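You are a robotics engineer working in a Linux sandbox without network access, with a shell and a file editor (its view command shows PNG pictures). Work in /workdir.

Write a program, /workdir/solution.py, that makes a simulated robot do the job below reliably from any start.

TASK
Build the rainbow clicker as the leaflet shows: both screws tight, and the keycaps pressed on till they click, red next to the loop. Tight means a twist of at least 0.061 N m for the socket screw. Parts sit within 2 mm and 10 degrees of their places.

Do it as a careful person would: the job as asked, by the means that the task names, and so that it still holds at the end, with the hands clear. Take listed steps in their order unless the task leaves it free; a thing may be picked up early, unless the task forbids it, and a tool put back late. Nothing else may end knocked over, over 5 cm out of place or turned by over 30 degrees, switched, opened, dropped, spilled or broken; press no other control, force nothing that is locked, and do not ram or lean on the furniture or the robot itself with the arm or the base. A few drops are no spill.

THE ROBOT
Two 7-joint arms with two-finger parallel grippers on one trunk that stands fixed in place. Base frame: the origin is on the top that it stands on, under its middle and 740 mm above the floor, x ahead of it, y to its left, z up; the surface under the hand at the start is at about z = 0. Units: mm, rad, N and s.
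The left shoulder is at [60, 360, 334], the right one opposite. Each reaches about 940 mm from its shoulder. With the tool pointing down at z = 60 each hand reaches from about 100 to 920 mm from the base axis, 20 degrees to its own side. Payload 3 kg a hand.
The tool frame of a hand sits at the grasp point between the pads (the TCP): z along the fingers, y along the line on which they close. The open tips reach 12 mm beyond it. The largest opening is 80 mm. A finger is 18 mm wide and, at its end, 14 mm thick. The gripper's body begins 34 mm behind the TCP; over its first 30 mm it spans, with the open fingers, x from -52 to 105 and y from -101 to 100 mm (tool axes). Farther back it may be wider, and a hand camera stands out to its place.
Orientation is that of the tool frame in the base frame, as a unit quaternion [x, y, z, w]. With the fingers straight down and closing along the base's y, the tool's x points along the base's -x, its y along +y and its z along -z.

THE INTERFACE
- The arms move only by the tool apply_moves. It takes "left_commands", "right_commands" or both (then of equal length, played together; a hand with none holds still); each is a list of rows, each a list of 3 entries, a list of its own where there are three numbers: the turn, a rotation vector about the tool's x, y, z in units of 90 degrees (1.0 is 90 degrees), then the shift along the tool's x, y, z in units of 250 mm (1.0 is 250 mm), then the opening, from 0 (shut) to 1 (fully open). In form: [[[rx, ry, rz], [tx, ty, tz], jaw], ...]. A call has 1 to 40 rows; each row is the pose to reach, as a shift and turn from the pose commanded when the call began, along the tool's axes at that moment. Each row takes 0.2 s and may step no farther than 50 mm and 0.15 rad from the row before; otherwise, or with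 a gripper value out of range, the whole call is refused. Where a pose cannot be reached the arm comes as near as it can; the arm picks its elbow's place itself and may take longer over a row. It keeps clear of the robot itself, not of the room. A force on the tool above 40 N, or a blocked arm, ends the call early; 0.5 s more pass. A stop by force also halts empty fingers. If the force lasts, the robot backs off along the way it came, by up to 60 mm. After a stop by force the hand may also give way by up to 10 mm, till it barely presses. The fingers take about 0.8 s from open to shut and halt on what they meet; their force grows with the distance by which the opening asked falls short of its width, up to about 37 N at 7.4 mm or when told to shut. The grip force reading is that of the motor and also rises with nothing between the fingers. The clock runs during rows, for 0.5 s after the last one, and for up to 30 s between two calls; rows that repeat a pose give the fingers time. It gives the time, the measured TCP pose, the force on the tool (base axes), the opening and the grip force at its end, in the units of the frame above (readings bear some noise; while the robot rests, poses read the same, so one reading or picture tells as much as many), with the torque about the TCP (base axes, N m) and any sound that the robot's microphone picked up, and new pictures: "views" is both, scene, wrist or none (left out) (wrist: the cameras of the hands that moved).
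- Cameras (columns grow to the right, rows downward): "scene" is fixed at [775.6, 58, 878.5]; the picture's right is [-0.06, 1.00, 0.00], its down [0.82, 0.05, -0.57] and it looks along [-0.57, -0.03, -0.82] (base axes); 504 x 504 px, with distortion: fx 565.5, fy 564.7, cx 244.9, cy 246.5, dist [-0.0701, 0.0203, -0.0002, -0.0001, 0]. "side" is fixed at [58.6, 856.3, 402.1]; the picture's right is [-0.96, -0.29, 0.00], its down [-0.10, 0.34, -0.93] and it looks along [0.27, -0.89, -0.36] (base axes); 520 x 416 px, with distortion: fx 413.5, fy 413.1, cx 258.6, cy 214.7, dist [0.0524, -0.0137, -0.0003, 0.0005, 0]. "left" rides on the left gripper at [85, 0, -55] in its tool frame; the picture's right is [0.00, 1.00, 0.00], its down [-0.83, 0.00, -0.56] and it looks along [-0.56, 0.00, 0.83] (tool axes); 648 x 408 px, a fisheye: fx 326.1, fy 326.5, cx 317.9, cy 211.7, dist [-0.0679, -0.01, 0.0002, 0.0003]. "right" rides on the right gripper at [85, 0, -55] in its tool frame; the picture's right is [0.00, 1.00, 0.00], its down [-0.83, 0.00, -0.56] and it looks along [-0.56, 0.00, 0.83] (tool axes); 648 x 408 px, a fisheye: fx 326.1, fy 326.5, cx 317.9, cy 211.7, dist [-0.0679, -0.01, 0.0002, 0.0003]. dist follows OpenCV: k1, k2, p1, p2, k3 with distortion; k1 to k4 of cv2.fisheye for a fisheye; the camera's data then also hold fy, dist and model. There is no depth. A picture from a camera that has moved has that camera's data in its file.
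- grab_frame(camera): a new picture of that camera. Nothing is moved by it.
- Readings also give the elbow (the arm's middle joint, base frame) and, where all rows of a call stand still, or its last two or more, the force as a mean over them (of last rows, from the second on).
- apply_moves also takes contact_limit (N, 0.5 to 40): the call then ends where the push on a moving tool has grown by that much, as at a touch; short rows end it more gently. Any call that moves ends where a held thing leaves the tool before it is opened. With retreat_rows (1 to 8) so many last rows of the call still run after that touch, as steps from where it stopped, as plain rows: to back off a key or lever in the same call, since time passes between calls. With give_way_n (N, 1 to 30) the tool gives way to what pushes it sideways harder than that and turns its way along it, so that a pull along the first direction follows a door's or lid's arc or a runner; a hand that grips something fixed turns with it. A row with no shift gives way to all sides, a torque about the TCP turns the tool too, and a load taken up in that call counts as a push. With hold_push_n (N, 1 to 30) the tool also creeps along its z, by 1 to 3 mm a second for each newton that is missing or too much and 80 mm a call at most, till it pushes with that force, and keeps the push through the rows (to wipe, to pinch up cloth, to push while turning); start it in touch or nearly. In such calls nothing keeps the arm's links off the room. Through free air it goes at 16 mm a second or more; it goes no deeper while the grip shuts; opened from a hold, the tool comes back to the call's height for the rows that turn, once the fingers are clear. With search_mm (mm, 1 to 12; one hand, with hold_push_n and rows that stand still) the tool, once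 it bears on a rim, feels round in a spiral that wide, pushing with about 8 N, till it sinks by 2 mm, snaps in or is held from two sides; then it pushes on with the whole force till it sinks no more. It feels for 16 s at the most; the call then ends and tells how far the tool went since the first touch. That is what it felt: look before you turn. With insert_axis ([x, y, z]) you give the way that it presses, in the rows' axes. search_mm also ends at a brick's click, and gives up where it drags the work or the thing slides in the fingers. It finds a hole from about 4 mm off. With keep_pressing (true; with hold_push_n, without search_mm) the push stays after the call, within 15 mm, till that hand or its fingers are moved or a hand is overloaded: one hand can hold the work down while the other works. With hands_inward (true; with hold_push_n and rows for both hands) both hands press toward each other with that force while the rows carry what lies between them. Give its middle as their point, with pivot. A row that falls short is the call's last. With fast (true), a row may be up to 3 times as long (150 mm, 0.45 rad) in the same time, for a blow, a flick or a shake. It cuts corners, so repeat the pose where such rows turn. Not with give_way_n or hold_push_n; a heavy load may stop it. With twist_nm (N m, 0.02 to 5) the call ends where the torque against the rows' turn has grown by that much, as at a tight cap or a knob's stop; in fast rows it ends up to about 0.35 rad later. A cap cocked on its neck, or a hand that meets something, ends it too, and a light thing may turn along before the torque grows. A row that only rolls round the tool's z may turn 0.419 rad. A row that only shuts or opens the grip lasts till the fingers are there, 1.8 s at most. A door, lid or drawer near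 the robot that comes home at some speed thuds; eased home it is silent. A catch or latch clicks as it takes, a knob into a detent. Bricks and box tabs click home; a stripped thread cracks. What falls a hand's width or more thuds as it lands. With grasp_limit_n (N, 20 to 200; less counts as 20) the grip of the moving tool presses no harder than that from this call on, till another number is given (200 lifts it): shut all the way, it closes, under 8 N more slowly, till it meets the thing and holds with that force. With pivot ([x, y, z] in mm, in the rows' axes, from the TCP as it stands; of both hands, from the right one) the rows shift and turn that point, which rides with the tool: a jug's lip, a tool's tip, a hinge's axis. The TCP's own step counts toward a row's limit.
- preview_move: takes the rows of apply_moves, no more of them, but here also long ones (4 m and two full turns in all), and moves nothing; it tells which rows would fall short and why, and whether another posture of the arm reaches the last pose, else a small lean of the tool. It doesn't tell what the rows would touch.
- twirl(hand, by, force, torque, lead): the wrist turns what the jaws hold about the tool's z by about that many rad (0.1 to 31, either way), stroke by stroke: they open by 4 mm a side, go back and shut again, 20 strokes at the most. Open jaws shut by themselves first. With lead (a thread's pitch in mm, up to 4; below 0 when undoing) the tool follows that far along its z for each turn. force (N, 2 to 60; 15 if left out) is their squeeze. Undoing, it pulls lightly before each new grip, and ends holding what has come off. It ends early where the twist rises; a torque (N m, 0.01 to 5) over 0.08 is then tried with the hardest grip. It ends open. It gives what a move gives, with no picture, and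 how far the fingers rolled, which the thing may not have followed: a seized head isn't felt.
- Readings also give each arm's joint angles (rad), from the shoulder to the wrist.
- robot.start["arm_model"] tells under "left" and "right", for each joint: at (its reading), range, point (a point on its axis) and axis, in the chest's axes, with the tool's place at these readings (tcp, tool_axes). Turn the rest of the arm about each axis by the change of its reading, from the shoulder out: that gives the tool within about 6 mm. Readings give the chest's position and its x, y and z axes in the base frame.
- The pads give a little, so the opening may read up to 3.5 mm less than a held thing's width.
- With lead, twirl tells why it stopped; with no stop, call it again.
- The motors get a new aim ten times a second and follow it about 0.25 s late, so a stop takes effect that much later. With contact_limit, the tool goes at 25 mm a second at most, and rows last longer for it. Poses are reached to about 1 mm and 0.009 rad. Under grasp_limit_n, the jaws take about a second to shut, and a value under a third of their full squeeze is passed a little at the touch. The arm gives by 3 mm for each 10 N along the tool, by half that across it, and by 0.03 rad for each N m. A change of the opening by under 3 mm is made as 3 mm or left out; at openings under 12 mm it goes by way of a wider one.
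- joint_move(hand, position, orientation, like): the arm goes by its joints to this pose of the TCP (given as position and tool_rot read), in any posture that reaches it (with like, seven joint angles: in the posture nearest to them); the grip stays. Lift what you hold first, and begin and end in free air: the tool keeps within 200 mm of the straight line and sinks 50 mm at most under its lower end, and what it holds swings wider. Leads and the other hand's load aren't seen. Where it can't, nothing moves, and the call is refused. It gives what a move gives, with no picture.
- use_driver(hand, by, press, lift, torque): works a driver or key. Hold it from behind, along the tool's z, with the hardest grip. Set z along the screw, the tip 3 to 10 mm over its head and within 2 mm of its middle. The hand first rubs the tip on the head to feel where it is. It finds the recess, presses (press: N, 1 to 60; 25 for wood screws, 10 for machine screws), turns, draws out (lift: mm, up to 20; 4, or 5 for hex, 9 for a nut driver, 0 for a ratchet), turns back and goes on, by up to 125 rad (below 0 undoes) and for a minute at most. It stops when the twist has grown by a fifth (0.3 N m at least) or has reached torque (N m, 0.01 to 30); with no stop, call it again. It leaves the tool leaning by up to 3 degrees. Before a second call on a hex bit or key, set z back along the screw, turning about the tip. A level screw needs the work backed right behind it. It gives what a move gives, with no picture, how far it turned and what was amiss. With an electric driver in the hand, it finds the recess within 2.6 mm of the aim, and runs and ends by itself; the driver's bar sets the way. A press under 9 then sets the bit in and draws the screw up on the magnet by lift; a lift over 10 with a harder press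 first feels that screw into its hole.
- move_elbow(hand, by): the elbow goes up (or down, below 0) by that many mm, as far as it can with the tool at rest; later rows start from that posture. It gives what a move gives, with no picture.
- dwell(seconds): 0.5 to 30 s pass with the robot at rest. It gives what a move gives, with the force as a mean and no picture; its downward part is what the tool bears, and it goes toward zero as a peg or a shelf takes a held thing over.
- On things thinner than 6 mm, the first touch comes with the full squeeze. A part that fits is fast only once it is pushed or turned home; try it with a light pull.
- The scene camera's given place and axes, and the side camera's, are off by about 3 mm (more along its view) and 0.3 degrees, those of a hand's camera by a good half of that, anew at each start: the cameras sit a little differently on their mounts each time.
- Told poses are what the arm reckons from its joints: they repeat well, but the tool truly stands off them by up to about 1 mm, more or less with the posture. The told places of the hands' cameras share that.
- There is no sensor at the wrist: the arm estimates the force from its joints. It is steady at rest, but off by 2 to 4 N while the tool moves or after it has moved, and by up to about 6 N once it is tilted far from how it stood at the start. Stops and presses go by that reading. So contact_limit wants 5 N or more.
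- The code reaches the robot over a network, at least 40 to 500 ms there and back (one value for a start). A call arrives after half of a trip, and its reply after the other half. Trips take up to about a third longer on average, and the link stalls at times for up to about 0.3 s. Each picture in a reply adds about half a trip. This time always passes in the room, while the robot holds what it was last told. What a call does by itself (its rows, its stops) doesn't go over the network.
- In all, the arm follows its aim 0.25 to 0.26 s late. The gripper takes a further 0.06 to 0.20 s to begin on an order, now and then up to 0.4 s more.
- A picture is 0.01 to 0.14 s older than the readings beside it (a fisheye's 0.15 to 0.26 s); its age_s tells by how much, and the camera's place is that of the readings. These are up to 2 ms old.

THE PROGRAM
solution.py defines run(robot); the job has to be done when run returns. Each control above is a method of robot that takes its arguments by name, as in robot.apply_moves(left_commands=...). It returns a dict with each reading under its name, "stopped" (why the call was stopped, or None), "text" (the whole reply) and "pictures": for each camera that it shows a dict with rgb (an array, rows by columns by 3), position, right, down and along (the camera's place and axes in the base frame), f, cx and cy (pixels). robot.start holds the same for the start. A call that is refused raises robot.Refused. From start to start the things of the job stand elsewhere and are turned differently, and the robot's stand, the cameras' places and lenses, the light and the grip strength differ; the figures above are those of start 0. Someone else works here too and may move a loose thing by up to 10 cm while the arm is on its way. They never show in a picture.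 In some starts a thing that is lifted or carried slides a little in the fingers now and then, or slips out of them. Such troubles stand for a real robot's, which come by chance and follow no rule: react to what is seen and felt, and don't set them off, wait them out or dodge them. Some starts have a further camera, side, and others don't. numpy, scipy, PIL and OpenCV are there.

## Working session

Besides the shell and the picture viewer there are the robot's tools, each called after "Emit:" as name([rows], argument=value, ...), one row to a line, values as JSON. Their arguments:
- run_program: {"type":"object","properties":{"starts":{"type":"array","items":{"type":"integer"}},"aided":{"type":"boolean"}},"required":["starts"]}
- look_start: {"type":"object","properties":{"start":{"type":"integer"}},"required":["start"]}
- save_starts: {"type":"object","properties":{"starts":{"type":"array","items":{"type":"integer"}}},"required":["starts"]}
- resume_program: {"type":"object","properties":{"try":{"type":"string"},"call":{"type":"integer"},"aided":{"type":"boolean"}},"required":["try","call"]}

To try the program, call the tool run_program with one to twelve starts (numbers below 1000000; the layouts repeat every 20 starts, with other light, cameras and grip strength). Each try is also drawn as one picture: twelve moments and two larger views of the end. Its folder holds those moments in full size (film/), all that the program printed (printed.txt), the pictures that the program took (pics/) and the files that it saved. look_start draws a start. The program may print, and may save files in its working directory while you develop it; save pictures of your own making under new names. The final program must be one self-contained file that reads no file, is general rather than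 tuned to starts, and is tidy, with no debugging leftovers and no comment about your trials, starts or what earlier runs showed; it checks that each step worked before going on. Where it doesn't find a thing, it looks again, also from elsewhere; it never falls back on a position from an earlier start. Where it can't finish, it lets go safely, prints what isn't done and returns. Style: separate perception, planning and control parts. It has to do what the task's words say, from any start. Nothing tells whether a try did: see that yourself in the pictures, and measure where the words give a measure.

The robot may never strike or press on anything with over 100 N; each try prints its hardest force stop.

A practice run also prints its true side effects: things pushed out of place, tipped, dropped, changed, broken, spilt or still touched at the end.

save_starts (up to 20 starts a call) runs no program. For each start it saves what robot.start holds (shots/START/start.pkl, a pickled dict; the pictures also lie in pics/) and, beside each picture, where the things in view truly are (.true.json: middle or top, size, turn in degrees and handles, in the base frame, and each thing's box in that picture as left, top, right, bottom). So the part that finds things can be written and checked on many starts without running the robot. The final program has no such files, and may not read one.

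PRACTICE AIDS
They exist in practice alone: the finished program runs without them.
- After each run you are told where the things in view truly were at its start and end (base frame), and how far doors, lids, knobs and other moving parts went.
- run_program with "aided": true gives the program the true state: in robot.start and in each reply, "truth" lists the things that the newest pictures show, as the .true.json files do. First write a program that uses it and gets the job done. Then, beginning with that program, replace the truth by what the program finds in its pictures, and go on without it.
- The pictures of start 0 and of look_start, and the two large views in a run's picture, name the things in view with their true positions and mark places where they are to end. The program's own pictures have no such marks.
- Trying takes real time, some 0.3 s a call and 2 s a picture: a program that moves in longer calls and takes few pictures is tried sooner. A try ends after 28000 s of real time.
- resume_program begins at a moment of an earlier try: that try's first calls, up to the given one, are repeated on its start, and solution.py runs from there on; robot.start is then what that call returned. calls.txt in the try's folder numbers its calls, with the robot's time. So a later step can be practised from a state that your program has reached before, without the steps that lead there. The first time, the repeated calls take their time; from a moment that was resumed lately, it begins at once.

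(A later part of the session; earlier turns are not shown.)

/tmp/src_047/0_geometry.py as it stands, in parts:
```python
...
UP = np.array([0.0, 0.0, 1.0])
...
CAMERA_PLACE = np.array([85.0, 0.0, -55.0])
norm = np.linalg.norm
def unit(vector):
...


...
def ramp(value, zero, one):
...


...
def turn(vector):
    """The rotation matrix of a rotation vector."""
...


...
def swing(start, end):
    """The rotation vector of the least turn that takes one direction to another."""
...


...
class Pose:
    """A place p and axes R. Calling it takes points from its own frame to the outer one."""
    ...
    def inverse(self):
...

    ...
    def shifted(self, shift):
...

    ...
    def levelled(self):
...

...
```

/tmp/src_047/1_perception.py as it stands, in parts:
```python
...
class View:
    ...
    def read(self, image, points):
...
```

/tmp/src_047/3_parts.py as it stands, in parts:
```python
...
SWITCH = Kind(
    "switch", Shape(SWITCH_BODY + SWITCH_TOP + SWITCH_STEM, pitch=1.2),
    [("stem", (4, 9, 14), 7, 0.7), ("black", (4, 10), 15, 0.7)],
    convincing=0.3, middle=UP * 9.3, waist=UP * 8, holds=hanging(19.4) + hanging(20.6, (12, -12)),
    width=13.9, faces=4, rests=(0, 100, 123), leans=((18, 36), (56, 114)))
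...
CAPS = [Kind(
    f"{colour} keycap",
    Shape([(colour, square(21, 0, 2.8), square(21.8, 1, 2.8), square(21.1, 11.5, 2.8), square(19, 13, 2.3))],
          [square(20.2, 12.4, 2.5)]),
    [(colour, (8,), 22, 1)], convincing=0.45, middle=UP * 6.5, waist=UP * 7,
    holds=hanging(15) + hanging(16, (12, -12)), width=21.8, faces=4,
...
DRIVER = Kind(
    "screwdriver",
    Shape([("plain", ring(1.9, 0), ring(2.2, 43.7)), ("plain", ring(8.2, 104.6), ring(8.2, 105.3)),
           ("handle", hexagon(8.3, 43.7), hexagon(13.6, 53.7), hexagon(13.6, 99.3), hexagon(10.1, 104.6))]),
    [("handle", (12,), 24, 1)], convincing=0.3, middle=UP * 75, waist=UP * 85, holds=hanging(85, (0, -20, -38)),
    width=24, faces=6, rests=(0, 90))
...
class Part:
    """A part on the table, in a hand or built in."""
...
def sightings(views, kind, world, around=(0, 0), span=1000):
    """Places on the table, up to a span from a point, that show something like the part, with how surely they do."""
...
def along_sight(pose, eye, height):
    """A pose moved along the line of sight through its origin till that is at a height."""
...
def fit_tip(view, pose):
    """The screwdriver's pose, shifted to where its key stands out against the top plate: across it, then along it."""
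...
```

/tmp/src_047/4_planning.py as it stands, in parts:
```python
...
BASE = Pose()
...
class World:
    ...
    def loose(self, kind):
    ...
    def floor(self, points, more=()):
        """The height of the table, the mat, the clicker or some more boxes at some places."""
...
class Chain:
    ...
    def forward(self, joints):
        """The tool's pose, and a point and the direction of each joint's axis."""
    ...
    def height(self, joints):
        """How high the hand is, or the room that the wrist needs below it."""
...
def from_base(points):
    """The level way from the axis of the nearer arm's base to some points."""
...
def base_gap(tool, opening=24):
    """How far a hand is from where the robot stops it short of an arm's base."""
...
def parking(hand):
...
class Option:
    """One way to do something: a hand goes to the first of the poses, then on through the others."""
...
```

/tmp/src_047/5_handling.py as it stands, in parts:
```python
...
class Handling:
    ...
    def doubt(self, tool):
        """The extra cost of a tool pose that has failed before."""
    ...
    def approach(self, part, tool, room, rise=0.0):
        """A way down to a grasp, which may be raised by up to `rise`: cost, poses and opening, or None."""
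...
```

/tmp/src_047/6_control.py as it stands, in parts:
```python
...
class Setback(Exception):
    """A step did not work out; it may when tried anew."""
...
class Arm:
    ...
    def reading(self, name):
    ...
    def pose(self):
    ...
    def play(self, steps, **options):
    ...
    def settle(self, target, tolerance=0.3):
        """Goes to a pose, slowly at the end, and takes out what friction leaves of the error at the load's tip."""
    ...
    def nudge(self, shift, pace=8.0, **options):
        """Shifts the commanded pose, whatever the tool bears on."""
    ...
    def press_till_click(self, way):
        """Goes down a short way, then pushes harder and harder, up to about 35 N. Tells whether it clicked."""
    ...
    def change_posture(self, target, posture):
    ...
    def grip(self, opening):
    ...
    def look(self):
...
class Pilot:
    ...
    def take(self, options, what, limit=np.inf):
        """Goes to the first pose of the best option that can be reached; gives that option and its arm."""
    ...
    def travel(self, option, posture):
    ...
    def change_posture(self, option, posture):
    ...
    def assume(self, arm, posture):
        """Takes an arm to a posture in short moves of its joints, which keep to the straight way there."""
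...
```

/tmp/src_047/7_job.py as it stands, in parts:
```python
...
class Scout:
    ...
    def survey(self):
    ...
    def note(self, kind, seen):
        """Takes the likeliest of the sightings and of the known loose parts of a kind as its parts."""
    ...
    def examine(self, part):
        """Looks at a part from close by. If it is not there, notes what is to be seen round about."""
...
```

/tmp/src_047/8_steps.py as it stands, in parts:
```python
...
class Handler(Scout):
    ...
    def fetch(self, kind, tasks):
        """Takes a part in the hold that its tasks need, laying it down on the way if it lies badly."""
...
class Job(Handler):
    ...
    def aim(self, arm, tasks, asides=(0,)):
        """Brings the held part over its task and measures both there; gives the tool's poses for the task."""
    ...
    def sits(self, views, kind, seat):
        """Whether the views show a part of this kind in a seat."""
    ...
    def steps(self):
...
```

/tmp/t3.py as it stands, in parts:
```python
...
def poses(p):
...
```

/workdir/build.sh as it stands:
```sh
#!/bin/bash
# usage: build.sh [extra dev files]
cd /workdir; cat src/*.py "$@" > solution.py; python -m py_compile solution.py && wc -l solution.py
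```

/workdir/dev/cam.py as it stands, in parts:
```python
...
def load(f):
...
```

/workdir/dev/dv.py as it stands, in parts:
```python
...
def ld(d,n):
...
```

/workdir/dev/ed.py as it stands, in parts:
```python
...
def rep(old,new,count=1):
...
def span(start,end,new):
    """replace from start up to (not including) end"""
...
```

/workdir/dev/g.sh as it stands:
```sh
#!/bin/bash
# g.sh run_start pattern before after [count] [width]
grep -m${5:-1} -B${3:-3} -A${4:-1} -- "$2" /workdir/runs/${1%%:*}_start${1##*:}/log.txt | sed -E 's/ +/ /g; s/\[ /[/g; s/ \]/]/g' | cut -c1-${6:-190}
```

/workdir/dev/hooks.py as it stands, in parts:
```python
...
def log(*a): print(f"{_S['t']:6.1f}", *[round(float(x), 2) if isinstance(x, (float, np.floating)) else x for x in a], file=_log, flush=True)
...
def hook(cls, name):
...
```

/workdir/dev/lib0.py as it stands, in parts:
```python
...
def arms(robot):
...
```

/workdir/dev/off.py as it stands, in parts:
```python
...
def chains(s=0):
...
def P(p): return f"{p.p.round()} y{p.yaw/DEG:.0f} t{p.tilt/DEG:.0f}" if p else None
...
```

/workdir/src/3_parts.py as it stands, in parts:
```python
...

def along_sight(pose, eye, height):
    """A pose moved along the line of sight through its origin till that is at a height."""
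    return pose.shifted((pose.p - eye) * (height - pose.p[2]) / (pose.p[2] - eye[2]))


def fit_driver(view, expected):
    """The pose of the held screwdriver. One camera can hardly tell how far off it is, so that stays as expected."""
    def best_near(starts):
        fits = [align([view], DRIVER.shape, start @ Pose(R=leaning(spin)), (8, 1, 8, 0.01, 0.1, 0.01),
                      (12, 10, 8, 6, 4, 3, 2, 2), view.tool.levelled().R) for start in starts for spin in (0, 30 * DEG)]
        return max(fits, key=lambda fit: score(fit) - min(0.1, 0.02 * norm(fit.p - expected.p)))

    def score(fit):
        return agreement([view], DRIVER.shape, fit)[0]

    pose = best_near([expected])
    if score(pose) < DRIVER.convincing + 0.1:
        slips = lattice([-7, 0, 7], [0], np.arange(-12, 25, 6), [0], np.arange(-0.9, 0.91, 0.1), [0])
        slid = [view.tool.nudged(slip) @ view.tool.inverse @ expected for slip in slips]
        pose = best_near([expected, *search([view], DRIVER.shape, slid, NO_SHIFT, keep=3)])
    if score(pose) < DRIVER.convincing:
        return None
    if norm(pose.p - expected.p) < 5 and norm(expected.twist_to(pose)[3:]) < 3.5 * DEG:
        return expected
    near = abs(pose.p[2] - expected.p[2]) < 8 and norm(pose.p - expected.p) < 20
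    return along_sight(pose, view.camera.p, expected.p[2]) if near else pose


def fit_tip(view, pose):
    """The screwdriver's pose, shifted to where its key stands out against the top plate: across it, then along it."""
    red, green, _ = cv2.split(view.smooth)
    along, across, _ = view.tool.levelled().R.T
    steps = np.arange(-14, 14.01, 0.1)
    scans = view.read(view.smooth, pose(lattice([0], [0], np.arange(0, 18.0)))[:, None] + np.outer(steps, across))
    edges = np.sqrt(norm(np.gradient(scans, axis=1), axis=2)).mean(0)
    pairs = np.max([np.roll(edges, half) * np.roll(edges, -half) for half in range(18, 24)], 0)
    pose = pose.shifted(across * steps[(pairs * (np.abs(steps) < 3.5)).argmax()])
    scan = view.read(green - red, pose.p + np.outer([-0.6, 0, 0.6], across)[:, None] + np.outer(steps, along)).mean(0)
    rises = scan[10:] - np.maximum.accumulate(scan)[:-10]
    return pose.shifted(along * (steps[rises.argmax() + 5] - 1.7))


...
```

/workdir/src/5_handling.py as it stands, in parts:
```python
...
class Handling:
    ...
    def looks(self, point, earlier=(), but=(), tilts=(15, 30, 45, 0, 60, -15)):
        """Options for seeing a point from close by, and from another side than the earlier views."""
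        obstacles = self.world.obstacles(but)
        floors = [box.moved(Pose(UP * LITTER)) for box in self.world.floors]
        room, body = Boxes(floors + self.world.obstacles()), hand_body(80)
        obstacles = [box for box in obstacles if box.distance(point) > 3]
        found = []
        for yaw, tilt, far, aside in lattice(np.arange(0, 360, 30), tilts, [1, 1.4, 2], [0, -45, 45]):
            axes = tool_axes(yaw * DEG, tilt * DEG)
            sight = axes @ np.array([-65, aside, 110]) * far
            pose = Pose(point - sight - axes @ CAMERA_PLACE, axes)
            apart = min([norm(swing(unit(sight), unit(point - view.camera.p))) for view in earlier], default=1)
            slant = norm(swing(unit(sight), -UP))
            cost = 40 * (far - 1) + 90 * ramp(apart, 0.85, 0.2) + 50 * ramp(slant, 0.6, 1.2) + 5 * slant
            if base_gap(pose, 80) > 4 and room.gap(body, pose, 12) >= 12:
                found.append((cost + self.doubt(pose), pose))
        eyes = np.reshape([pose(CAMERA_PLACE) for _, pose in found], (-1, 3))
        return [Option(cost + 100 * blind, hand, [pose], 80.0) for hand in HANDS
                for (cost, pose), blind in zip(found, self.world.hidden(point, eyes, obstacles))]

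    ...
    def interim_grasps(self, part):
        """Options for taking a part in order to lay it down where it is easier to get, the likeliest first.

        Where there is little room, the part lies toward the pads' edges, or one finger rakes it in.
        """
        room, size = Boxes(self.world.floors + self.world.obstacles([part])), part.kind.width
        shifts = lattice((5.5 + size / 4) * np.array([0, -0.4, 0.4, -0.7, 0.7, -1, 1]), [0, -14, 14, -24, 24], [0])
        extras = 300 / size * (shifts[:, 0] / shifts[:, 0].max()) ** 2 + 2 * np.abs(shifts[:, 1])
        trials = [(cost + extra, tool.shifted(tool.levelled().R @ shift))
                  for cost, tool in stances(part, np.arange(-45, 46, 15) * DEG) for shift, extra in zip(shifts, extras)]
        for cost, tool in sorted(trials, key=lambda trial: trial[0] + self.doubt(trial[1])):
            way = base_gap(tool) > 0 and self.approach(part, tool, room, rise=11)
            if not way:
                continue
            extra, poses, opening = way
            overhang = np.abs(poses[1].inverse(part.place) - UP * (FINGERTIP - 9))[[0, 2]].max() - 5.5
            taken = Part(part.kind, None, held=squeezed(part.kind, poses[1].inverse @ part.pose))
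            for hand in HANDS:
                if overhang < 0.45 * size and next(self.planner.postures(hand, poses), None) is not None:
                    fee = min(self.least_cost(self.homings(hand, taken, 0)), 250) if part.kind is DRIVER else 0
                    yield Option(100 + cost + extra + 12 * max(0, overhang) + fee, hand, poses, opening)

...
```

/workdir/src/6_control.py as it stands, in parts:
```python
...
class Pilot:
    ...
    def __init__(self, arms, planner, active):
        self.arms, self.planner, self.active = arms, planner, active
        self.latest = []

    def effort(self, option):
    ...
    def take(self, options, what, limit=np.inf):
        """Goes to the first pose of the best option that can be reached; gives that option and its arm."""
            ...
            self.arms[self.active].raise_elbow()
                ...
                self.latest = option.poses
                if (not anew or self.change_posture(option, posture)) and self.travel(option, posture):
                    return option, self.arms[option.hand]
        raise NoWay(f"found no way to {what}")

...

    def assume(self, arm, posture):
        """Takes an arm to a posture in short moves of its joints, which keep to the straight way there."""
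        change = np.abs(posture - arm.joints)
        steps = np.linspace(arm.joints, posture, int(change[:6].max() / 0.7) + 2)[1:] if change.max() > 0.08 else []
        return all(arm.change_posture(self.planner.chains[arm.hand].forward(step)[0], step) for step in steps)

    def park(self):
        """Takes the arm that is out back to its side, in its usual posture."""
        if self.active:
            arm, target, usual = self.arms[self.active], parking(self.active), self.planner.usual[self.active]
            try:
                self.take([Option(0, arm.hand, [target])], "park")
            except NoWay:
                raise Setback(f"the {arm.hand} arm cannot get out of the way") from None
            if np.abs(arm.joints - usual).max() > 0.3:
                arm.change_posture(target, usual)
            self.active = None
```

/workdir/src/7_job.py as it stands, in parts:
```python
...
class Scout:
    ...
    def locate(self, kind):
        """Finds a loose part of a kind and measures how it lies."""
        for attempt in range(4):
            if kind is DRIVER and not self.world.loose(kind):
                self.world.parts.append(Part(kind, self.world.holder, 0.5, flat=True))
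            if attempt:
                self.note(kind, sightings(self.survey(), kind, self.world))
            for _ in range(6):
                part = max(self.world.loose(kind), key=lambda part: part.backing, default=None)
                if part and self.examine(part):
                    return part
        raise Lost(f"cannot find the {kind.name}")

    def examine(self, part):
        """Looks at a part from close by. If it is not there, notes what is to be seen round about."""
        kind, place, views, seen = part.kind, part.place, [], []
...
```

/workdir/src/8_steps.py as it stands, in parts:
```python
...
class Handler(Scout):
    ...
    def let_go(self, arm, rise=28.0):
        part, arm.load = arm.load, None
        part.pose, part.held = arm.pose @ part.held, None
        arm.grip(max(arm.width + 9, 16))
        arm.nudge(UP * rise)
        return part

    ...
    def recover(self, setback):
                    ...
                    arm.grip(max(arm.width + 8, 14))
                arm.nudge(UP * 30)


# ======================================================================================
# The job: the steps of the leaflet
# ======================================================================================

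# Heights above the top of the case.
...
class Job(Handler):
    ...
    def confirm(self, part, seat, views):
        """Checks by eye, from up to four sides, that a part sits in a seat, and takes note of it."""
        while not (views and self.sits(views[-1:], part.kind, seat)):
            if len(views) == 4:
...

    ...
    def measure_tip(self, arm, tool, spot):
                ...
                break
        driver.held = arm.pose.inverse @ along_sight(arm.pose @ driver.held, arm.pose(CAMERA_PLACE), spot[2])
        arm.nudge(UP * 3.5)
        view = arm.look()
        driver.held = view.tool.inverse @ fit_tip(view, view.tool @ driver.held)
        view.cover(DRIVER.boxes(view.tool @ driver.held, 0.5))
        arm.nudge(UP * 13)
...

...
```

```bash
cd /workdir && for s in 52 64 65 77 96; do dev/g.sh 047:$s "no way to bring" 5 2 1 165; echo; done
```

```text
1883.5 pick v235 d [-1.09 0.16 -0.] [-0. 0. 0.5] ag0.73 es0.90 TRUE [-0.7 0.7 -0.3] y-8.0 t0
1887.5 grip 21.1 [-0.7 0.5 1.3] 38.2
1890.1 POSTURE right False [1.16 0.17 -0.03 2.98 -0.28 -0.02 -3.17] [1.15 -0.4 -0.6 2.41 -0.28 -0.02 -3.17] [1.16 0.17 -0.03 2.98 -0.28 -0.02 -3.17]
1890.1 change False 1s
1891.1 POSTURE right False [1.16 0.17 -0.03 2.98 -0.28 -0.02 -3.17] [1.15 -0.4 -0.61 2.41 -0.28 -0.02 -3.17] [1.16 0.17 -0.03 2.98 -0.28 -0.02 -3.17]
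1891.1 SETBACK found no way to bring the green keycap to its place v235
1896.6 take lay the green keycap down right c7 [345.07 -29.88 14.2] y60.0 t180.0 [0.8 0.3 0.1 2.6 -0.1 0.2 -3.3] cpu2.7
1900.0 press 4 went 3.7 to 14.88 [0.2 0.7 3.1] 21.1

 330.1 grip 12.9 [-1.8 -1.6 2.6] 31.0
 334.6 POSTURE left False [1.43 -0.11 -1.26 2.27 -2.41 -0.46 2.04] [1.16 -0.13 0. 2.31 0. 0.96 -0.52] [1.43 -0.11 -1.26 2.27 -2.41 -0.46 2.04]
 334.6 change False 3s
 335.7 POSTURE left False [1.43 -0.11 -1.26 2.27 -2.41 -0.46 2.04] [0.43 -0.07 0.72 2.21 -0.17 0.62 -3.54] [1.43 -0.11 -1.26 2.27 -2.41 -0.46 2.04]
 335.7 change False 1s
 335.7 SETBACK found no way to bring the switch to its place v42
 336.8 SETBACK found no way to lay the switch down v42
 376.0 POSTURE left False [0.67 -0.08 -0.51 2.22 -2.4 -0.56 2.08] [0.92 0.09 -0. 2.04 0. 1.01 0.39] [0.78 -0.03 -0.43 2.15 -1.92 -0.17 1.78]

1442.8 grip 21.4 [1.7 -0.6 1.7] 30.9
1449.7 POSTURE right False [0.1 -0.51 0.81 2.16 2.31 -0.2 0.28] [0.64 -0.12 0.47 2.28 0.06 0.97 -3.52] [0.1 -0.51 0.81 2.16 2.31 -0.2 0.28]
1449.7 change False 6s
1451.7 POSTURE right False [0.11 -0.51 0.8 2.16 2.31 -0.2 0.28] [1.12 -0.1 -0. 2.28 0. 0.97 -0.33] [0.11 -0.51 0.8 2.16 2.31 -0.2 0.28]
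1451.7 change False 2s
1451.7 SETBACK found no way to bring the orange keycap to its place v115
1465.8 change True 13s
1468.0 take lay the orange keycap down right c6 [405.01 -75.01 20.7] y120.0 t180.0 [0.9 0.3 -0.2 2.5 0.2 0.3 1.6] cpu4.8

 345.2 grip 12.6 [-1.1 -1.5 1.3] 38.8
 352.4 POSTURE left False [-0.95 -0.21 1.16 2.34 2.53 -0.37 -0.75] [0.38 -0.28 0.6 2.34 -0.3 0.28 -3.4] [-0.68 -0.22 1.04 2.34 1.96 -0.25 -1.28]
 352.4 change False 6s
 353.7 POSTURE left False [-0.68 -0.21 1.04 2.34 1.96 -0.25 -1.28] [1.05 -0.46 0. 2.63 0. 0.98 -0.47] [-0.68 -0.21 1.04 2.34 1.96 -0.25 -1.28]
 353.7 change False 1s
 353.7 SETBACK found no way to bring the switch to its place v35
 361.5 POSTURE left False [-0.46 -0.18 0.83 2.27 2.09 -0.31 -1.46] [0.85 -0.04 0. 2.21 0. 0.98 0.85] [-0.46 -0.18 0.83 2.27 2.09 -0.31 -1.46]
 361.5 change False 6s

1202.5 grip 21.5 [0.7 -0.2 0.8] 31.9
1207.3 POSTURE right False [0.24 -0.22 0.67 2.33 2.61 -0.26 1.57] [1.16 -0.14 -0. 2.32 -0. 0.97 -0.42] [0.24 -0.22 0.67 2.33 2.61 -0.26 1.57]
1207.3 change False 4s
1208.7 POSTURE right False [0.24 -0.22 0.67 2.33 2.61 -0.26 1.57] [0.56 0.09 0.59 2.14 -0.08 0.63 -3.5] [0.24 -0.22 0.67 2.33 2.61 -0.26 1.57]
1208.7 change False 1s
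1208.7 SETBACK found no way to bring the orange keycap to its place v100
1216.1 POSTURE right False [0.35 -0.22 0.55 2.29 2.65 -0.3 1.5] [0.72 -0.23 0. 2.42 -0. 0.96 -2.42] [0.35 -0.22 0.55 2.29 2.65 -0.3 1.5]
1216.1 change False 6s
```

```bash
cd /workdir && grep -m1 " kit " runs/047_start52/log.txt | sed -E 's/ +/ /g' | cut -c1-500; dev/g.sh 047:52 "push the mat" 1 22 1 150 | grep -v "preview no"
```

```text
 112.4 kit [212.33 97.95 -1.18] y-88.2 t0.0 top[302. 101.]0.00 red[ 284. -100.]0.89 ora[ 214. -162.]0.88 yel[282. -56.]0.90 gre[158. -82.]0.85 blu[ 294. -154.]0.87 pur[ 142. -164.]0.82 swi[184. 316.]0.63 swi[242. 308.]0.62 swi[320. -34.]0.61 swi[256. 408.]0.43 swi[144. 400.]0.38 swi[406. 236.]0.37 swi[148. 440.]0.34 swi[ 358. -112.]0.26 scr[348. 192.]0.87 scr[400. 290.]0.75 scr[222. 378.]0.62 scr[170. 378.]0.59
 457.4 SETBACK found no way to get at the switch v55
 472.0 take push the mat right c-16 [159.87 176.36 4.62] y-88.2 t180.0 [0.8 0.6 0.6 2.2 -0.8 0.5 0.4] cpu0.7
 489.7 elbow [-0.26 0.68 1.23 2.46 -1.09 0.57 -3.05] [0.13 0.31 0.9 2.54 -0.42 0.3 -3.5]
 497.3 fit_case v58 [2.9 18.2 -2.51] ag0.68 es0.79
 512.1 take see the switch left c19 [254.62 322.44 62.82] y150.0 t120.0 [-0.1 0.4 0.4 2.6 -0.3 1.3 0.1] cpu0.5
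 516.0 take see the switch left c20 [169.78 466.96 62.82] y-120.0 t120.0 [-0.8 0.3 -0.1 2.8 0.2 1.2 -0.] cpu0.1
 516.8 SETBACK found no way to take the switch v60
 523.6 take get at the switch left c160 [194. 373.9 14.16] y150.8 t132.0 [-0.2 0.2 0.3 2.9 -0.4 0.9 0.] cpu0.4
 524.4 pick v61 d [-0.18 -0.02 0.] [0. -0. -0.9] ag0.66 es0.80 TRUE [-0.2 0.5 -0.1] y150.0 t0
 532.6 grip 0.0 [-0.6 2.7 -1.] 27.1
 532.6 SETBACK missed the switch v61
 536.8 take see the switch left c19 [253.66 323.19 62.82] y150.0 t120.0 [-0.1 0.4 0.4 2.6 -0.3 1.3 0.1] cpu0.3
 541.4 take see the switch left c20 [168.81 467.71 62.82] y-120.0 t120.0 [-0.8 0.3 -0.1 2.8 0.2 1.2 -0.] cpu0.1
 549.5 take see the switch left c2 [361. 202.45 47.77] y90.0 t165.0 [-0.1 0.2 0.6 2.7 -0.9 0.5 -0.3] cpu0.3
 553.5 take see the switch left c3 [388.68 246. 54.82] y-30.0 t180.0 [-0.8 0.3 0.8 2.8 -1. 0.3 -2.6] cpu0.5
```

```bash
cd /workdir && python - <<'EOF'
exec(open('dev/off.py').read())
def fits(d):
    F=[];f=open(d+'/fits.pkl','rb')
    try:
        while 1:F.append(pickle.load(f))
    except EOFError: return F
for d,n,g in (('runs/047_start52',61,([194,373.9,14.16],150.8,48)),):
    v=ld(d,n);F=[f for f in fits(d) if f[0]==n][0];p=Pose(F[5],F[6]);tool=Pose(g[0],v.tool.R)
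    print(P(p),norm(from_base(p.p)),tool.inverse(p(SWITCH.middle)),v.opening)
EOF
for r in 028 030 037 039 047; do grep -H -B3 "SETBACK missed" runs/${r}_start*/log.txt | grep " take " | sed -E 's/ +/ /g; s/runs.//; s/.log.txt//; s/\[[^]]*\] cpu.*//' | cut -c1-130; done | awk '{k=$1; if(c[k]++<2) print}' | tail -22; echo; grep -h "take get at" runs/0{39,47}_start*/log.txt | sed -E 's/.* c([0-9]+) .*/\1/' | sort -n | awk '{b=int($1/20)*20; c[b]++} END{for(k in c) print k,c[k]}' | sort -n | tr '\n' ';'; python dev/fv.py 047 2 1.2 52:61 52:62
```

```text
[182. 364.  -1.] y60 t0 116.9821694275296 [ -0.65 -14.01   8.25] 56.1
030_start10- 832.1 take get at the switch left c237 [176.6 333.29 14.36] y-178.8 t123.0 
030_start18-2481.7 take get at the green keycap left c210 [ 161.49 -281.94 16.97] y36.4 t151.0 
030_start2- 379.4 take take the switch left c0 [390.31 -15.21 24.72] y178.0 t180.0 
037_start27- 534.7 take get at the switch left c148 [390.29 -75.32 17.09] y-119.8 t151.0 
039_start53- 380.2 take get at the switch left c297 [ 88.15 241.41 14.7 ] y128.3 t123.0 
039_start53-1133.8 take get at the red keycap right c295 [ 290.78 -256.57 15.87] y115.2 t165.0 
047_start52- 174.2 take take the switch right c0 [360.06 77.88 18.21] y-179.5 t180.0 
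047_start52- 523.6 take get at the switch left c160 [194. 373.9 14.16] y150.8 t132.0 
047_start72- 417.0 take get at the switch left c246 [148.62 429.53 21.86] y-147.1 t123.0 

100 34;120 35;140 31;160 18;180 2;200 4;220 3;240 4;260 3;280 2;340 1;520 1;
```

View /workdir/pics/a.png

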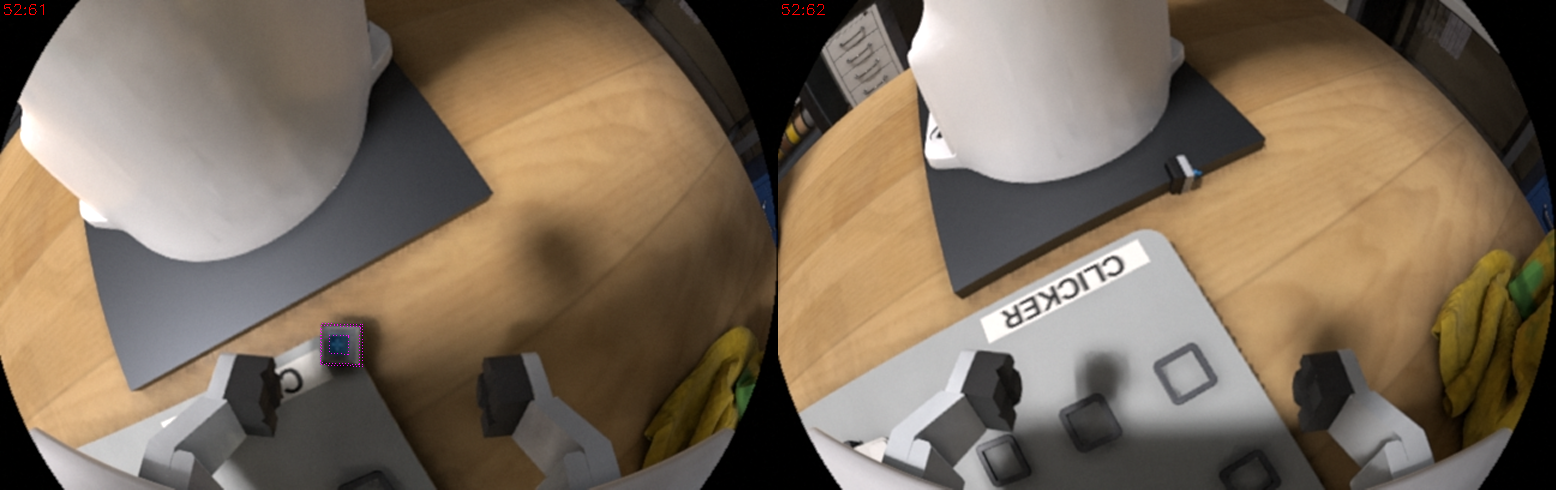

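```bash
cd /workdir && python - <<'EOF'
import sys; sys.path.insert(0,'dev')
from ed import *
# rake only over level ground
rep('''            way = base_gap(tool) > 0 and self.approach(part, tool, room, rise=11)
''','''            raked = tool(tool.inverse(part.place) * [1, 0, 1])
            level = self.world.floor(raked) == self.world.floor(part.place)
            way = level and base_gap(tool) > 0 and self.approach(part, tool, room, rise=11)
''')
# looks: keep the hand out from behind the arms' bases
rep('''                found.append((cost + self.doubt(pose), pose))''','''                found.append((cost + 60 * ramp(pose.p[0], 60, -30) + self.doubt(pose), pose))''')
# joint moves
span('''    def assume(self, arm, posture):''',None,'''    def assume(self, arm, posture):
        """Takes an arm to a posture in short moves of its joints, and in still shorter ones if the robot refuses."""
        chain = self.planner.chains[arm.hand]
        for stride in (0.7, 0.35, 0.17):
            change = np.abs(posture - arm.joints)
            count = int(max(*change[:6], change[6] / 2) / stride) + (change.max() > 0.08)
            if all(arm.change_posture(chain.forward(step)[0], step)
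                   for step in np.linspace(arm.joints, posture, count + 1)[1:]):
                return True
        return False

    def park(self):
        """Takes the arm that is out back to its side and usual posture, if need be by the way that it came."""
        if self.active is None:
            return
        arm, target, usual = self.arms[self.active], parking(self.active), self.planner.usual[self.active]
        stops = [Option(200 * index, arm.hand, [pose]) for index, pose in enumerate([target, *self.trail[-5:-1]])]
        while stops:
            try:
                stops = stops[:stops.index(self.take(stops, "park")[0])]
            except NoWay:
                raise Setback(f"the {arm.hand} arm cannot get out of the way") from None
        if np.abs(arm.joints - usual).max() > 0.3:
            arm.change_posture(target, usual)
        self.active, self.trail = None, []


''')
rep('''        self.latest = []
''','''        self.latest = []  # the poses of the option last set out for
        self.trail = []  # where the active arm has stopped since it was parked
''')
rep('''self.travel(option, posture):
                    return option''','''self.travel(option, posture):
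                    self.trail.append(option.poses[0])
                    return option''')
# driver
rep('''            if kind is DRIVER and not self.world.loose(kind):
                self.world.parts.append(Part(kind, self.world.holder, 0.5, flat=True))
            if attempt:
                self.note(kind, sightings(self.survey(), kind, self.world))
            for _ in range(6):
                part = max(self.world.loose(kind), key=lambda part: part.backing, default=None)
                if part and self.examine(part):
                    return part
''','''            if attempt:
                self.note(kind, sightings(self.survey(), kind, self.world))
            if kind is DRIVER and not any(part.flat for part in self.world.loose(kind)):
                self.world.parts.append(Part(kind, self.world.holder, 3.0, flat=True))
            for _ in range(6):
                part = max(self.world.loose(kind), key=lambda part: part.backing, default=None)
                if part and self.examine(part):
                    self.note(kind, [])
                    return part
''')
rep('''"""Finds a loose part of a kind and measures how it lies."""''','''"""Finds a loose part of a kind and measures how it lies. The screwdriver is first looked for in its holder."""''')
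rep('''def fit_driver(view, expected):''','''def swung(pose, tip, grip):
    """The pose of a held screwdriver with its tip somewhere else and its axis still where it is gripped."""
    pivot = pose(UP * pose.inverse(grip)[2])
    return Pose(tip, turn(swing(pose.R[:, 2], unit(pivot - tip))) @ pose.R)


def fit_driver(view, expected):''')
rep('''    return along_sight(pose, view.camera.p, expected.p[2]) if near else pose''','''    return swung(expected, along_sight(pose, view.camera.p, expected.p[2]).p, view.tool.p) if near else pose''')
rep('''        driver.held = arm.pose.inverse @ along_sight(arm.pose @ driver.held, arm.pose(CAMERA_PLACE), spot[2])
        arm.nudge(UP * 3.5)
        view = arm.look()
        driver.held = view.tool.inverse @ fit_tip(view, view.tool @ driver.held)
''','''        tip = along_sight(arm.pose(driver.held.p), arm.pose(CAMERA_PLACE), spot[2])
        driver.held = swung(driver.held, arm.pose.inverse(tip))
        arm.nudge(UP * 3.5)
        view = arm.look()
        driver.held = swung(driver.held, view.tool.inverse(fit_tip(view, view.tool @ driver.held)))
''')
span('def along_sight(','def fit_driver(','''def along_sight(point, eye, height):
    """A point moved along the line of sight till it is at a height."""
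    return point + (point - eye) * (height - point[2]) / (point[2] - eye[2])


def swung(held, tip):
    """The screwdriver's pose in the hand with its tip somewhere else and its axis still between the pads."""
    pivot = held(UP * held.inverse.p[2])
    return Pose(tip, turn(swing(held.R[:, 2], unit(pivot - tip))) @ held.R)


''')
rep('''def fit_driver(view, expected):
    """The pose of the held screwdriver. One camera can hardly tell how far off it is, so that stays as expected."""
''','''def fit_driver(view, expected):
    """The pose of the held screwdriver. One camera can hardly tell how far off it is, so its height stays as it was."""
''')
rep('''    near = abs(pose.p[2] - expected.p[2]) < 8 and norm(pose.p - expected.p) < 20
    return swung(expected, along_sight(pose, view.camera.p, expected.p[2]).p, view.tool.p) if near else pose''','''    if abs(pose.p[2] - expected.p[2]) > 8 or norm(pose.p - expected.p) > 20:
        return pose
    tip = along_sight(pose.p, view.camera.p, expected.p[2])
    return view.tool @ swung(view.tool.inverse @ expected, view.tool.inverse(tip))''')
rep('''"""The screwdriver's pose, shifted to where its key stands out against the top plate: across it, then along it."""''','''"""The screwdriver's tip, found where its key stands out against the top plate: across it, then along it."""''')
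rep('''    return pose.shifted(along * (steps[rises.argmax() + 5] - 1.7))''','''    return pose.p + along * (steps[rises.argmax() + 5] - 1.7)''')
# clicks
rep('''        part, arm.load = arm.load, None
        part.pose, part.held = arm.pose @ part.held, None
        arm.grip(max(arm.width + 9, 16))
        arm.nudge(UP * rise)
''','''        part, arm.load, clicks = arm.load, None, arm.clicks
        part.pose, part.held = arm.pose @ part.held, None
        arm.grip(max(arm.width + 9, 16))
        arm.nudge(UP * rise)
        part.clicked |= part.kind in CAPS and arm.clicks > clicks
''')
rep('''        """Checks by eye, from up to four sides, that a part sits in a seat, and takes note of it."""
        while not (views and self.sits(views[-1:], part.kind, seat)):''','''        """Checks by its click or by eye, from up to four sides, that a part sits in a seat, and takes note of it."""
        while not (part.clicked or views and self.sits(views[-1:], part.kind, seat)):''')
EOF
grep -n "along_sight\|fit_tip" src/*.py dev/hooks.py; sed -n 1,161p src/0_geometry.py | grep -n "def \|^class \|^import\|^from\|^[A-Z]" | cut -c1-150
```

```text
src/3_parts.py:191:def along_sight(point, eye, height):
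src/3_parts.py:223:    tip = along_sight(pose.p, view.camera.p, expected.p[2])
src/3_parts.py:227:def fit_tip(view, pose):
src/8_steps.py:305:        tip = along_sight(arm.pose(driver.held.p), arm.pose(CAMERA_PLACE), spot[2])
src/8_steps.py:309:        driver.held = swung(driver.held, view.tool.inverse(fit_tip(view, view.tool @ driver.held)))
3:The file has five parts: geometry, perception, planning, control and the job itself.
4:Lengths are in mm and angles in rad. A part's own frame has its z along its axis, pointing up when
8:import heapq
9:import itertools
10:from contextlib import suppress
11:from dataclasses import dataclass, replace
12:from functools import cached_property, lru_cache, partial
14:import cv2
15:import numpy as np
16:from scipy.spatial.transform import Rotation
22:DEG = np.pi / 180
23:UP = np.array([0.0, 0.0, 1.0])
24:HANDS = ("left", "right")
25:FINGERTIP = 11.8
26:CAMERA_PLACE = np.array([85.0, 0.0, -55.0])
30:def unit(vector):
34:def cross(a, b):
38:def wrap(angle, period=2 * np.pi):
42:def ramp(value, zero, one):
46:def lattice(*axes):
51:def strides(start, end, longest):
56:def turn(vector):
61:def turn_vector(matrix):
65:def swing(start, end):
71:def leaning(heading, tilt=0.0, spin=0.0):
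76:def tool_axes(yaw, tilt=0.0):
81:class Pose:
84:    def __init__(self, p=(0, 0, 0), R=np.eye(3)):
87:    def __call__(self, points):
90:    def __matmul__(self, other):
94:    def inverse(self):
98:    def tilt(self):
102:    def yaw(self):
105:    def shifted(self, shift):
108:    def nudged(self, twist):
112:    def twist_to(self, other):
116:    def levelled(self):
120:class Box:
123:    def __init__(self, frame, low, high, margin=0.0):
128:    def moved(self, frame):
131:    def points(self, count=2, margin=0.0):
134:    def distance(self, points):
138:    def hides(self, eye, points):
148:def finger_boxes(tool, opening):
158:def palm_box(tool):
```

```bash
cd /workdir && python - <<'EOF'
import sys; sys.path.insert(0,'dev')
from ed import *
rep('''                arm.nudge(UP * 30)


# ====''','''                arm.nudge(UP * 30)
        if isinstance(setback, NoWay) and self.pilot and not self.loaded:
            with suppress(Setback):
                self.pilot.park()


# ====''')
EOF
cat > /tmp/x.py <<'EOF'
@hook(Job, 'steps')
def _(f, s):
    st = list(f(s)); return st[:8] + st[13:19]
OFFS = iter([(0,0),(1.6,0),(0,2),(-1.6,-1.6),(0,-1.3),(-2.6,0)] + [(0,0)]*30)
@hook(Job, 'insert_cap')
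def _(f, s, kind, seat):
    tasks = partial(s.handling.placings, seat, 24)
    arm = s.fetch(kind, tasks)
    tool, = s.aim(arm, tasks)
    off = np.r_[next(OFFS), 0]
    arm.settle(tool.shifted(tool.levelled().R @ off + UP * 4.5))
    t = _S['t']
    r = arm.play([BASE] * 2, hold_push_n=8, search_mm=3, insert_axis=(-UP @ arm.pose.R).tolist())
    log('  SEARCH', off, f"{_S['t']-t:.1f}s", (arm.pose.p - tool.p) @ tool.levelled().R, arm.reading('contact_force'), r, '|', ' '.join(l for l in arm.reply['text'].split('\n') if not l.startswith(('left_', 'right_', 'chest', 'time_s')))[:400])
    c = 'snap' in str(arm.reply.get('heard'))
    arm.load.clicked = c or arm.press_till_click(0)
    return arm
EOF
./build.sh dev/hooks.py /tmp/x.py
```

```text
2817 solution.py
```

Emit:
run_program(starts=[67,78,65,52], aided=true)

```text
start 67: the program ran to its end; ended at 1607 s after 1053 calls; force stops 0; side effects: clicker red is still touched; picture: runs/048_start67/film.png
truly, at the start (base frame, mm): key switch middle [241.0, 243.0, 11.0], turned -72.0 degrees; key switch middle [288.0, 385.0, 3.0], turned 133.0 degrees; key switch middle [179.0, 222.0, 0.0], turned -111.0 degrees; key switch middle [461.0, 65.0, 0.0], turned -15.0 degrees; key switch middle [455.0, 25.0, 0.0], turned 46.0 degrees; key switch middle [248.0, 374.0, 3.0], turned -175.0 degrees; top plate middle [339.0, 28.0, 14.0], turned -94.0 degrees; keycap middle [290.0, -170.0, 8.0], turned -85.0 degrees; keycap middle [239.0, -241.0, 6.0], turned -9.0 degrees; keycap middle [303.0, -125.0, 8.0], turned -91.0 degrees; keycap middle [180.0, -144.0, 8.0], turned 52.0 degrees; keycap middle [284.0, -245.0, 6.0], turned -49.0 degrees; keycap middle [244.0, -166.0, 8.0], turned -105.0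 degrees; socket screw middle [415.0, 251.0, 5.0], turned -149.0 degrees; socket screw middle [349.0, 209.0, 5.0], turned -92.0 degrees; clicker leaflet middle [584.0, 101.0, 127.0], turned -92.0 degrees
truly, at the end (base frame, mm): key switch middle [249.0, 22.0, 22.0], turned 175.0 degrees; key switch middle [391.0, 373.0, 3.0], turned -130.0 degrees; key switch middle [255.0, 100.0, 22.0], turned 86.0 degrees; key switch middle [253.0, 74.0, 22.0], turned 176.0 degrees; key switch middle [251.0, 48.0, 22.0], turned 86.0 degrees; key switch middle [247.0, -4.0, 22.0], turned 176.0 degrees; top plate middle [247.0, 36.0, 26.0], turned -94.0 degrees; keycap middle [364.0, -29.0, 145.0], turned 90.0 degrees; keycap middle [239.0, -241.0, 6.0], turned -6.0 degrees; keycap middle [303.0, -125.0, 8.0], turned -91.0 degrees; keycap middle [180.0, -144.0, 8.0], turned 52.0 degrees; keycap middle [284.0, -246.0, 6.0], turned -49.0 degrees; keycap middle [244.0, -166.0, 8.0], turned -105.0 degrees; socket screw middle [415.0, 251.0, 5.0], turned -149.0 degrees; socket screw middle [349.0, 209.0, 5.0], turned -92.0 degrees; clicker board middle [310.0, 30.0, 15.0], turned -94.0 degrees
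GIVEUP 6
GIVEUP 7
GIVEUP 8
CRASH SystemExit()

start 78: the program ran to its end; ended at 1312 s after 772 calls; force stops 0; side effects: none; picture: runs/048_start78/film.png
truly, at the start (base frame, mm): key switch middle [245.0, 196.0, 2.0], turned -68.0 degrees; key switch middle [-5.0, 74.0, 2.0], turned -16.0 degrees; key switch middle [124.0, 54.0, 10.0], turned -67.0 degrees; key switch middle [342.0, 13.0, 10.0], turned 62.0 degrees; key switch middle [371.0, -189.0, 10.0], turned 135.0 degrees; key switch middle [91.0, 219.0, 2.0], turned 56.0 degrees; top plate middle [290.0, -109.0, 13.0], turned -83.0 degrees; keycap middle [288.0, -310.0, 7.0], turned -73.0 degrees; keycap middle [180.0, -358.0, 7.0], turned -57.0 degrees; keycap middle [283.0, -266.0, 7.0], turned -80.0 degrees; keycap middle [153.0, -288.0, 4.0], turned -83.0 degrees; keycap middle [293.0, -355.0, 7.0], turned -66.0 degrees; keycap middle [234.0, -317.0, 7.0], turned -94.0 degrees; socket screw middle [350.0, 95.0, 4.0], turned -59.0 degrees; socket screw middle [276.0, 47.0, 4.0], turned -163.0 degrees; hex screwdriver middle [362.0, -337.0, 53.0], turned -83.0 degrees
truly, at the end (base frame, mm): key switch middle [195.0, -80.0, 21.0], turned 7.0 degrees; key switch middle [208.0, -184.0, 21.0], turned 6.0 degrees; key switch middle [198.0, -106.0, 21.0], turned 7.0 degrees; key switch middle [192.0, -54.0, 21.0], turned 97.0 degrees; key switch middle [201.0, -132.0, 21.0], turned 97.0 degrees; key switch middle [204.0, -158.0, 21.0], turned 97.0 degrees; top plate middle [200.0, -119.0, 21.0], turned -83.0 degrees; keycap middle [192.0, -54.0, 34.0], turned -84.0 degrees; keycap middle [195.0, -80.0, 34.0], turned -83.0 degrees; keycap middle [198.0, -106.0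, 34.0], turned -173.0 degrees; keycap middle [201.0, -132.0, 34.0], turned -174.0 degrees; keycap middle [204.0, -158.0, 34.0], turned -83.0 degrees; keycap middle [208.0, -184.0, 34.0], turned 6.0 degrees; socket screw middle [349.0, 95.0, 4.0], turned -59.0 degrees; socket screw middle [275.0, 47.0, 4.0], turned -163.0 degrees; folded yellow t-shirt middle [456.0, -534.0, 32.0], turned -82.0 degrees
The clicker is built.

start 65: the program ran to its end; ended at 1189 s after 703 calls; force stops 0; side effects: none; picture: runs/048_start65/film.png
truly, at the start (base frame, mm): key switch middle [278.0, 343.0, 4.0], turned 19.0 degrees; key switch middle [302.0, 405.0, 6.0], turned 63.0 degrees; key switch middle [101.0, 191.0, 6.0], turned -158.0 degrees; key switch middle [498.0, 228.0, 3.0], turned 136.0 degrees; key switch middle [417.0, 96.0, 14.0], turned 159.0 degrees; key switch middle [175.0, 202.0, 6.0], turned -62.0 degrees; top plate middle [362.0, 41.0, 17.0], turned -97.0 degrees; keycap middle [314.0, -155.0, 11.0], turned -87.0 degrees; keycap middle [226.0, -238.0, 3.0], turned -97.0 degrees; keycap middle [319.0, -110.0, 11.0], turned -94.0 degrees; keycap middle [283.0, -94.0, 11.0], turned 165.0 degrees; keycap middle [298.0, -242.0, 3.0], turned 131.0 degrees; keycap middle [174.0, -195.0, 8.0], turned -119.0 degrees; socket screw middle [401.0, 227.0, 8.0], turned -27.0 degrees; socket screw middle [418.0, 168.0, 8.0], turned -129.0 degrees; yellow t-shirt middle [511.0, 464.0, 30.0], its own corners (two of the hem, then the upper outer ends) [[510.0, 398.0, -2.0], [510.0, 447.0, -2.0], [613.0, 486.0, -2.0], [432.0, 418.0, -2.0]], the middle of its top edge [533.0, 540.0, -2.0], 19% lying open
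truly, at the end (base frame, mm): key switch middle [277.0, 90.0, 25.0], turned 83.0 degrees; key switch middle [271.0, 39.0, 25.0], turned -7.0 degrees; key switch middle [265.0, -13.0, 25.0], turned -7.0 degrees; key switch middle [281.0, 116.0, 25.0], turned 83.0 degrees; key switch middle [274.0, 65.0, 25.0], turned -97.0 degrees; top plate middle [273.0, 51.0, 25.0], turned -97.0 degrees; keycap middle [281.0, 116.0, 38.0], turned -98.0 degrees; keycap middle [277.0, 90.0, 38.0], turned 173.0 degrees; keycap middle [274.0, 65.0, 38.0], turned -7.0 degrees; keycap middle [271.0, 39.0, 38.0], turned 173.0 degrees; keycap middle [268.0, 13.0, 38.0], turned 173.0 degrees; keycap middle [265.0, -13.0, 38.0], turned 174.0 degrees; socket screw middle [401.0, 227.0, 8.0], turned -27.0 degrees; socket screw middle [419.0, 168.0, 8.0], turned -129.0 degrees; folded yellow t-shirt middle [427.0, -411.0, 36.0], turned -95.0 degrees; yellow t-shirt middle [511.0, 464.0, 30.0], its own corners (two of the hem, then the upper outer ends) [[510.0, 398.0, -2.0], [510.0, 447.0, -2.0], [613.0, 486.0, -2.0], [432.0, 418.0, -2.0]], the middle of its top edge [533.0, 540.0, -2.0], 19% lying open
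The clicker is built.

start 52: the program ran to its end; ended at 973 s after 623 calls; force stops 0; side effects: none; picture: runs/048_start52/film.png
truly, at the start (base frame, mm): key switch middle [241.0, 308.0, 8.0], turned -2.0 degrees; key switch middle [183.0, 316.0, 8.0], turned -105.0 degrees; key switch middle [152.0, 363.0, 8.0], turned 152.0 degrees; key switch middle [407.0, 236.0, 0.0], turned 9.0 degrees; key switch middle [319.0, -34.0, 8.0], turned 34.0 degrees; key switch middle [256.0, 408.0, 0.0], turned -143.0 degrees; top plate middle [302.0, 101.0, 10.0], turned -88.0 degrees; keycap middle [283.0, -100.0, 5.0], turned -78.0 degrees; keycap middle [214.0, -160.0, 5.0], turned 163.0 degrees; keycap middle [282.0, -55.0, 5.0], turned -85.0 degrees; keycap middle [158.0, -80.0, 5.0], turned -6.0 degrees; keycap middle [294.0, -154.0, 5.0], turned -22.0 degrees; keycap middle [143.0, -163.0, -3.0], turned 33.0 degrees; socket screw middle [406.0, 287.0, -6.0], turned 148.0 degrees; socket screw middle [354.0, 193.0, 2.0], turned -41.0 degrees; clicker leaflet middle [546.0, 177.0, 123.0], turned -86.0 degrees
truly, at the end (base frame, mm): key switch middle [229.0, 134.0, 19.0], turned -91.0 degrees; key switch middle [228.0, 108.0, 19.0], turned 89.0 degrees; key switch middle [227.0, 56.0, 19.0], turned 89.0 degrees; key switch middle [227.0, 30.0, 19.0], turned -91.0 degrees; key switch middle [229.0, 160.0, 19.0], turned -1.0 degrees; key switch middle [228.0, 82.0, 19.0], turned 89.0 degrees; top plate middle [228.0, 96.0, 19.0], turned -91.0 degrees; keycap middle [229.0, 160.0, 31.0], turned 179.0 degrees; keycap middle [229.0, 134.0, 31.0], turned 89.0 degrees; keycap middle [228.0, 108.0, 31.0], turned 179.0 degrees; keycap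 middle [228.0, 82.0, 31.0], turned -91.0 degrees; keycap middle [227.0, 56.0, 31.0], turned -1.0 degrees; keycap middle [227.0, 30.0, 31.0], turned 89.0 degrees; socket screw middle [419.0, 283.0, -6.0], turned 79.0 degrees; socket screw middle [375.0, 184.0, 2.0], turned -44.0 degrees; yellow t-shirt middle [387.0, 541.0, 24.0], its own corners (two of the hem, then the upper outer ends) [[396.0, 476.0, -8.0], [389.0, 524.0, -8.0], [486.0, 578.0, -9.0], [316.0, 484.0, -8.0]], the middle of its top edge [398.0, 620.0, -8.0], 19% lying open
The clicker is built.
```

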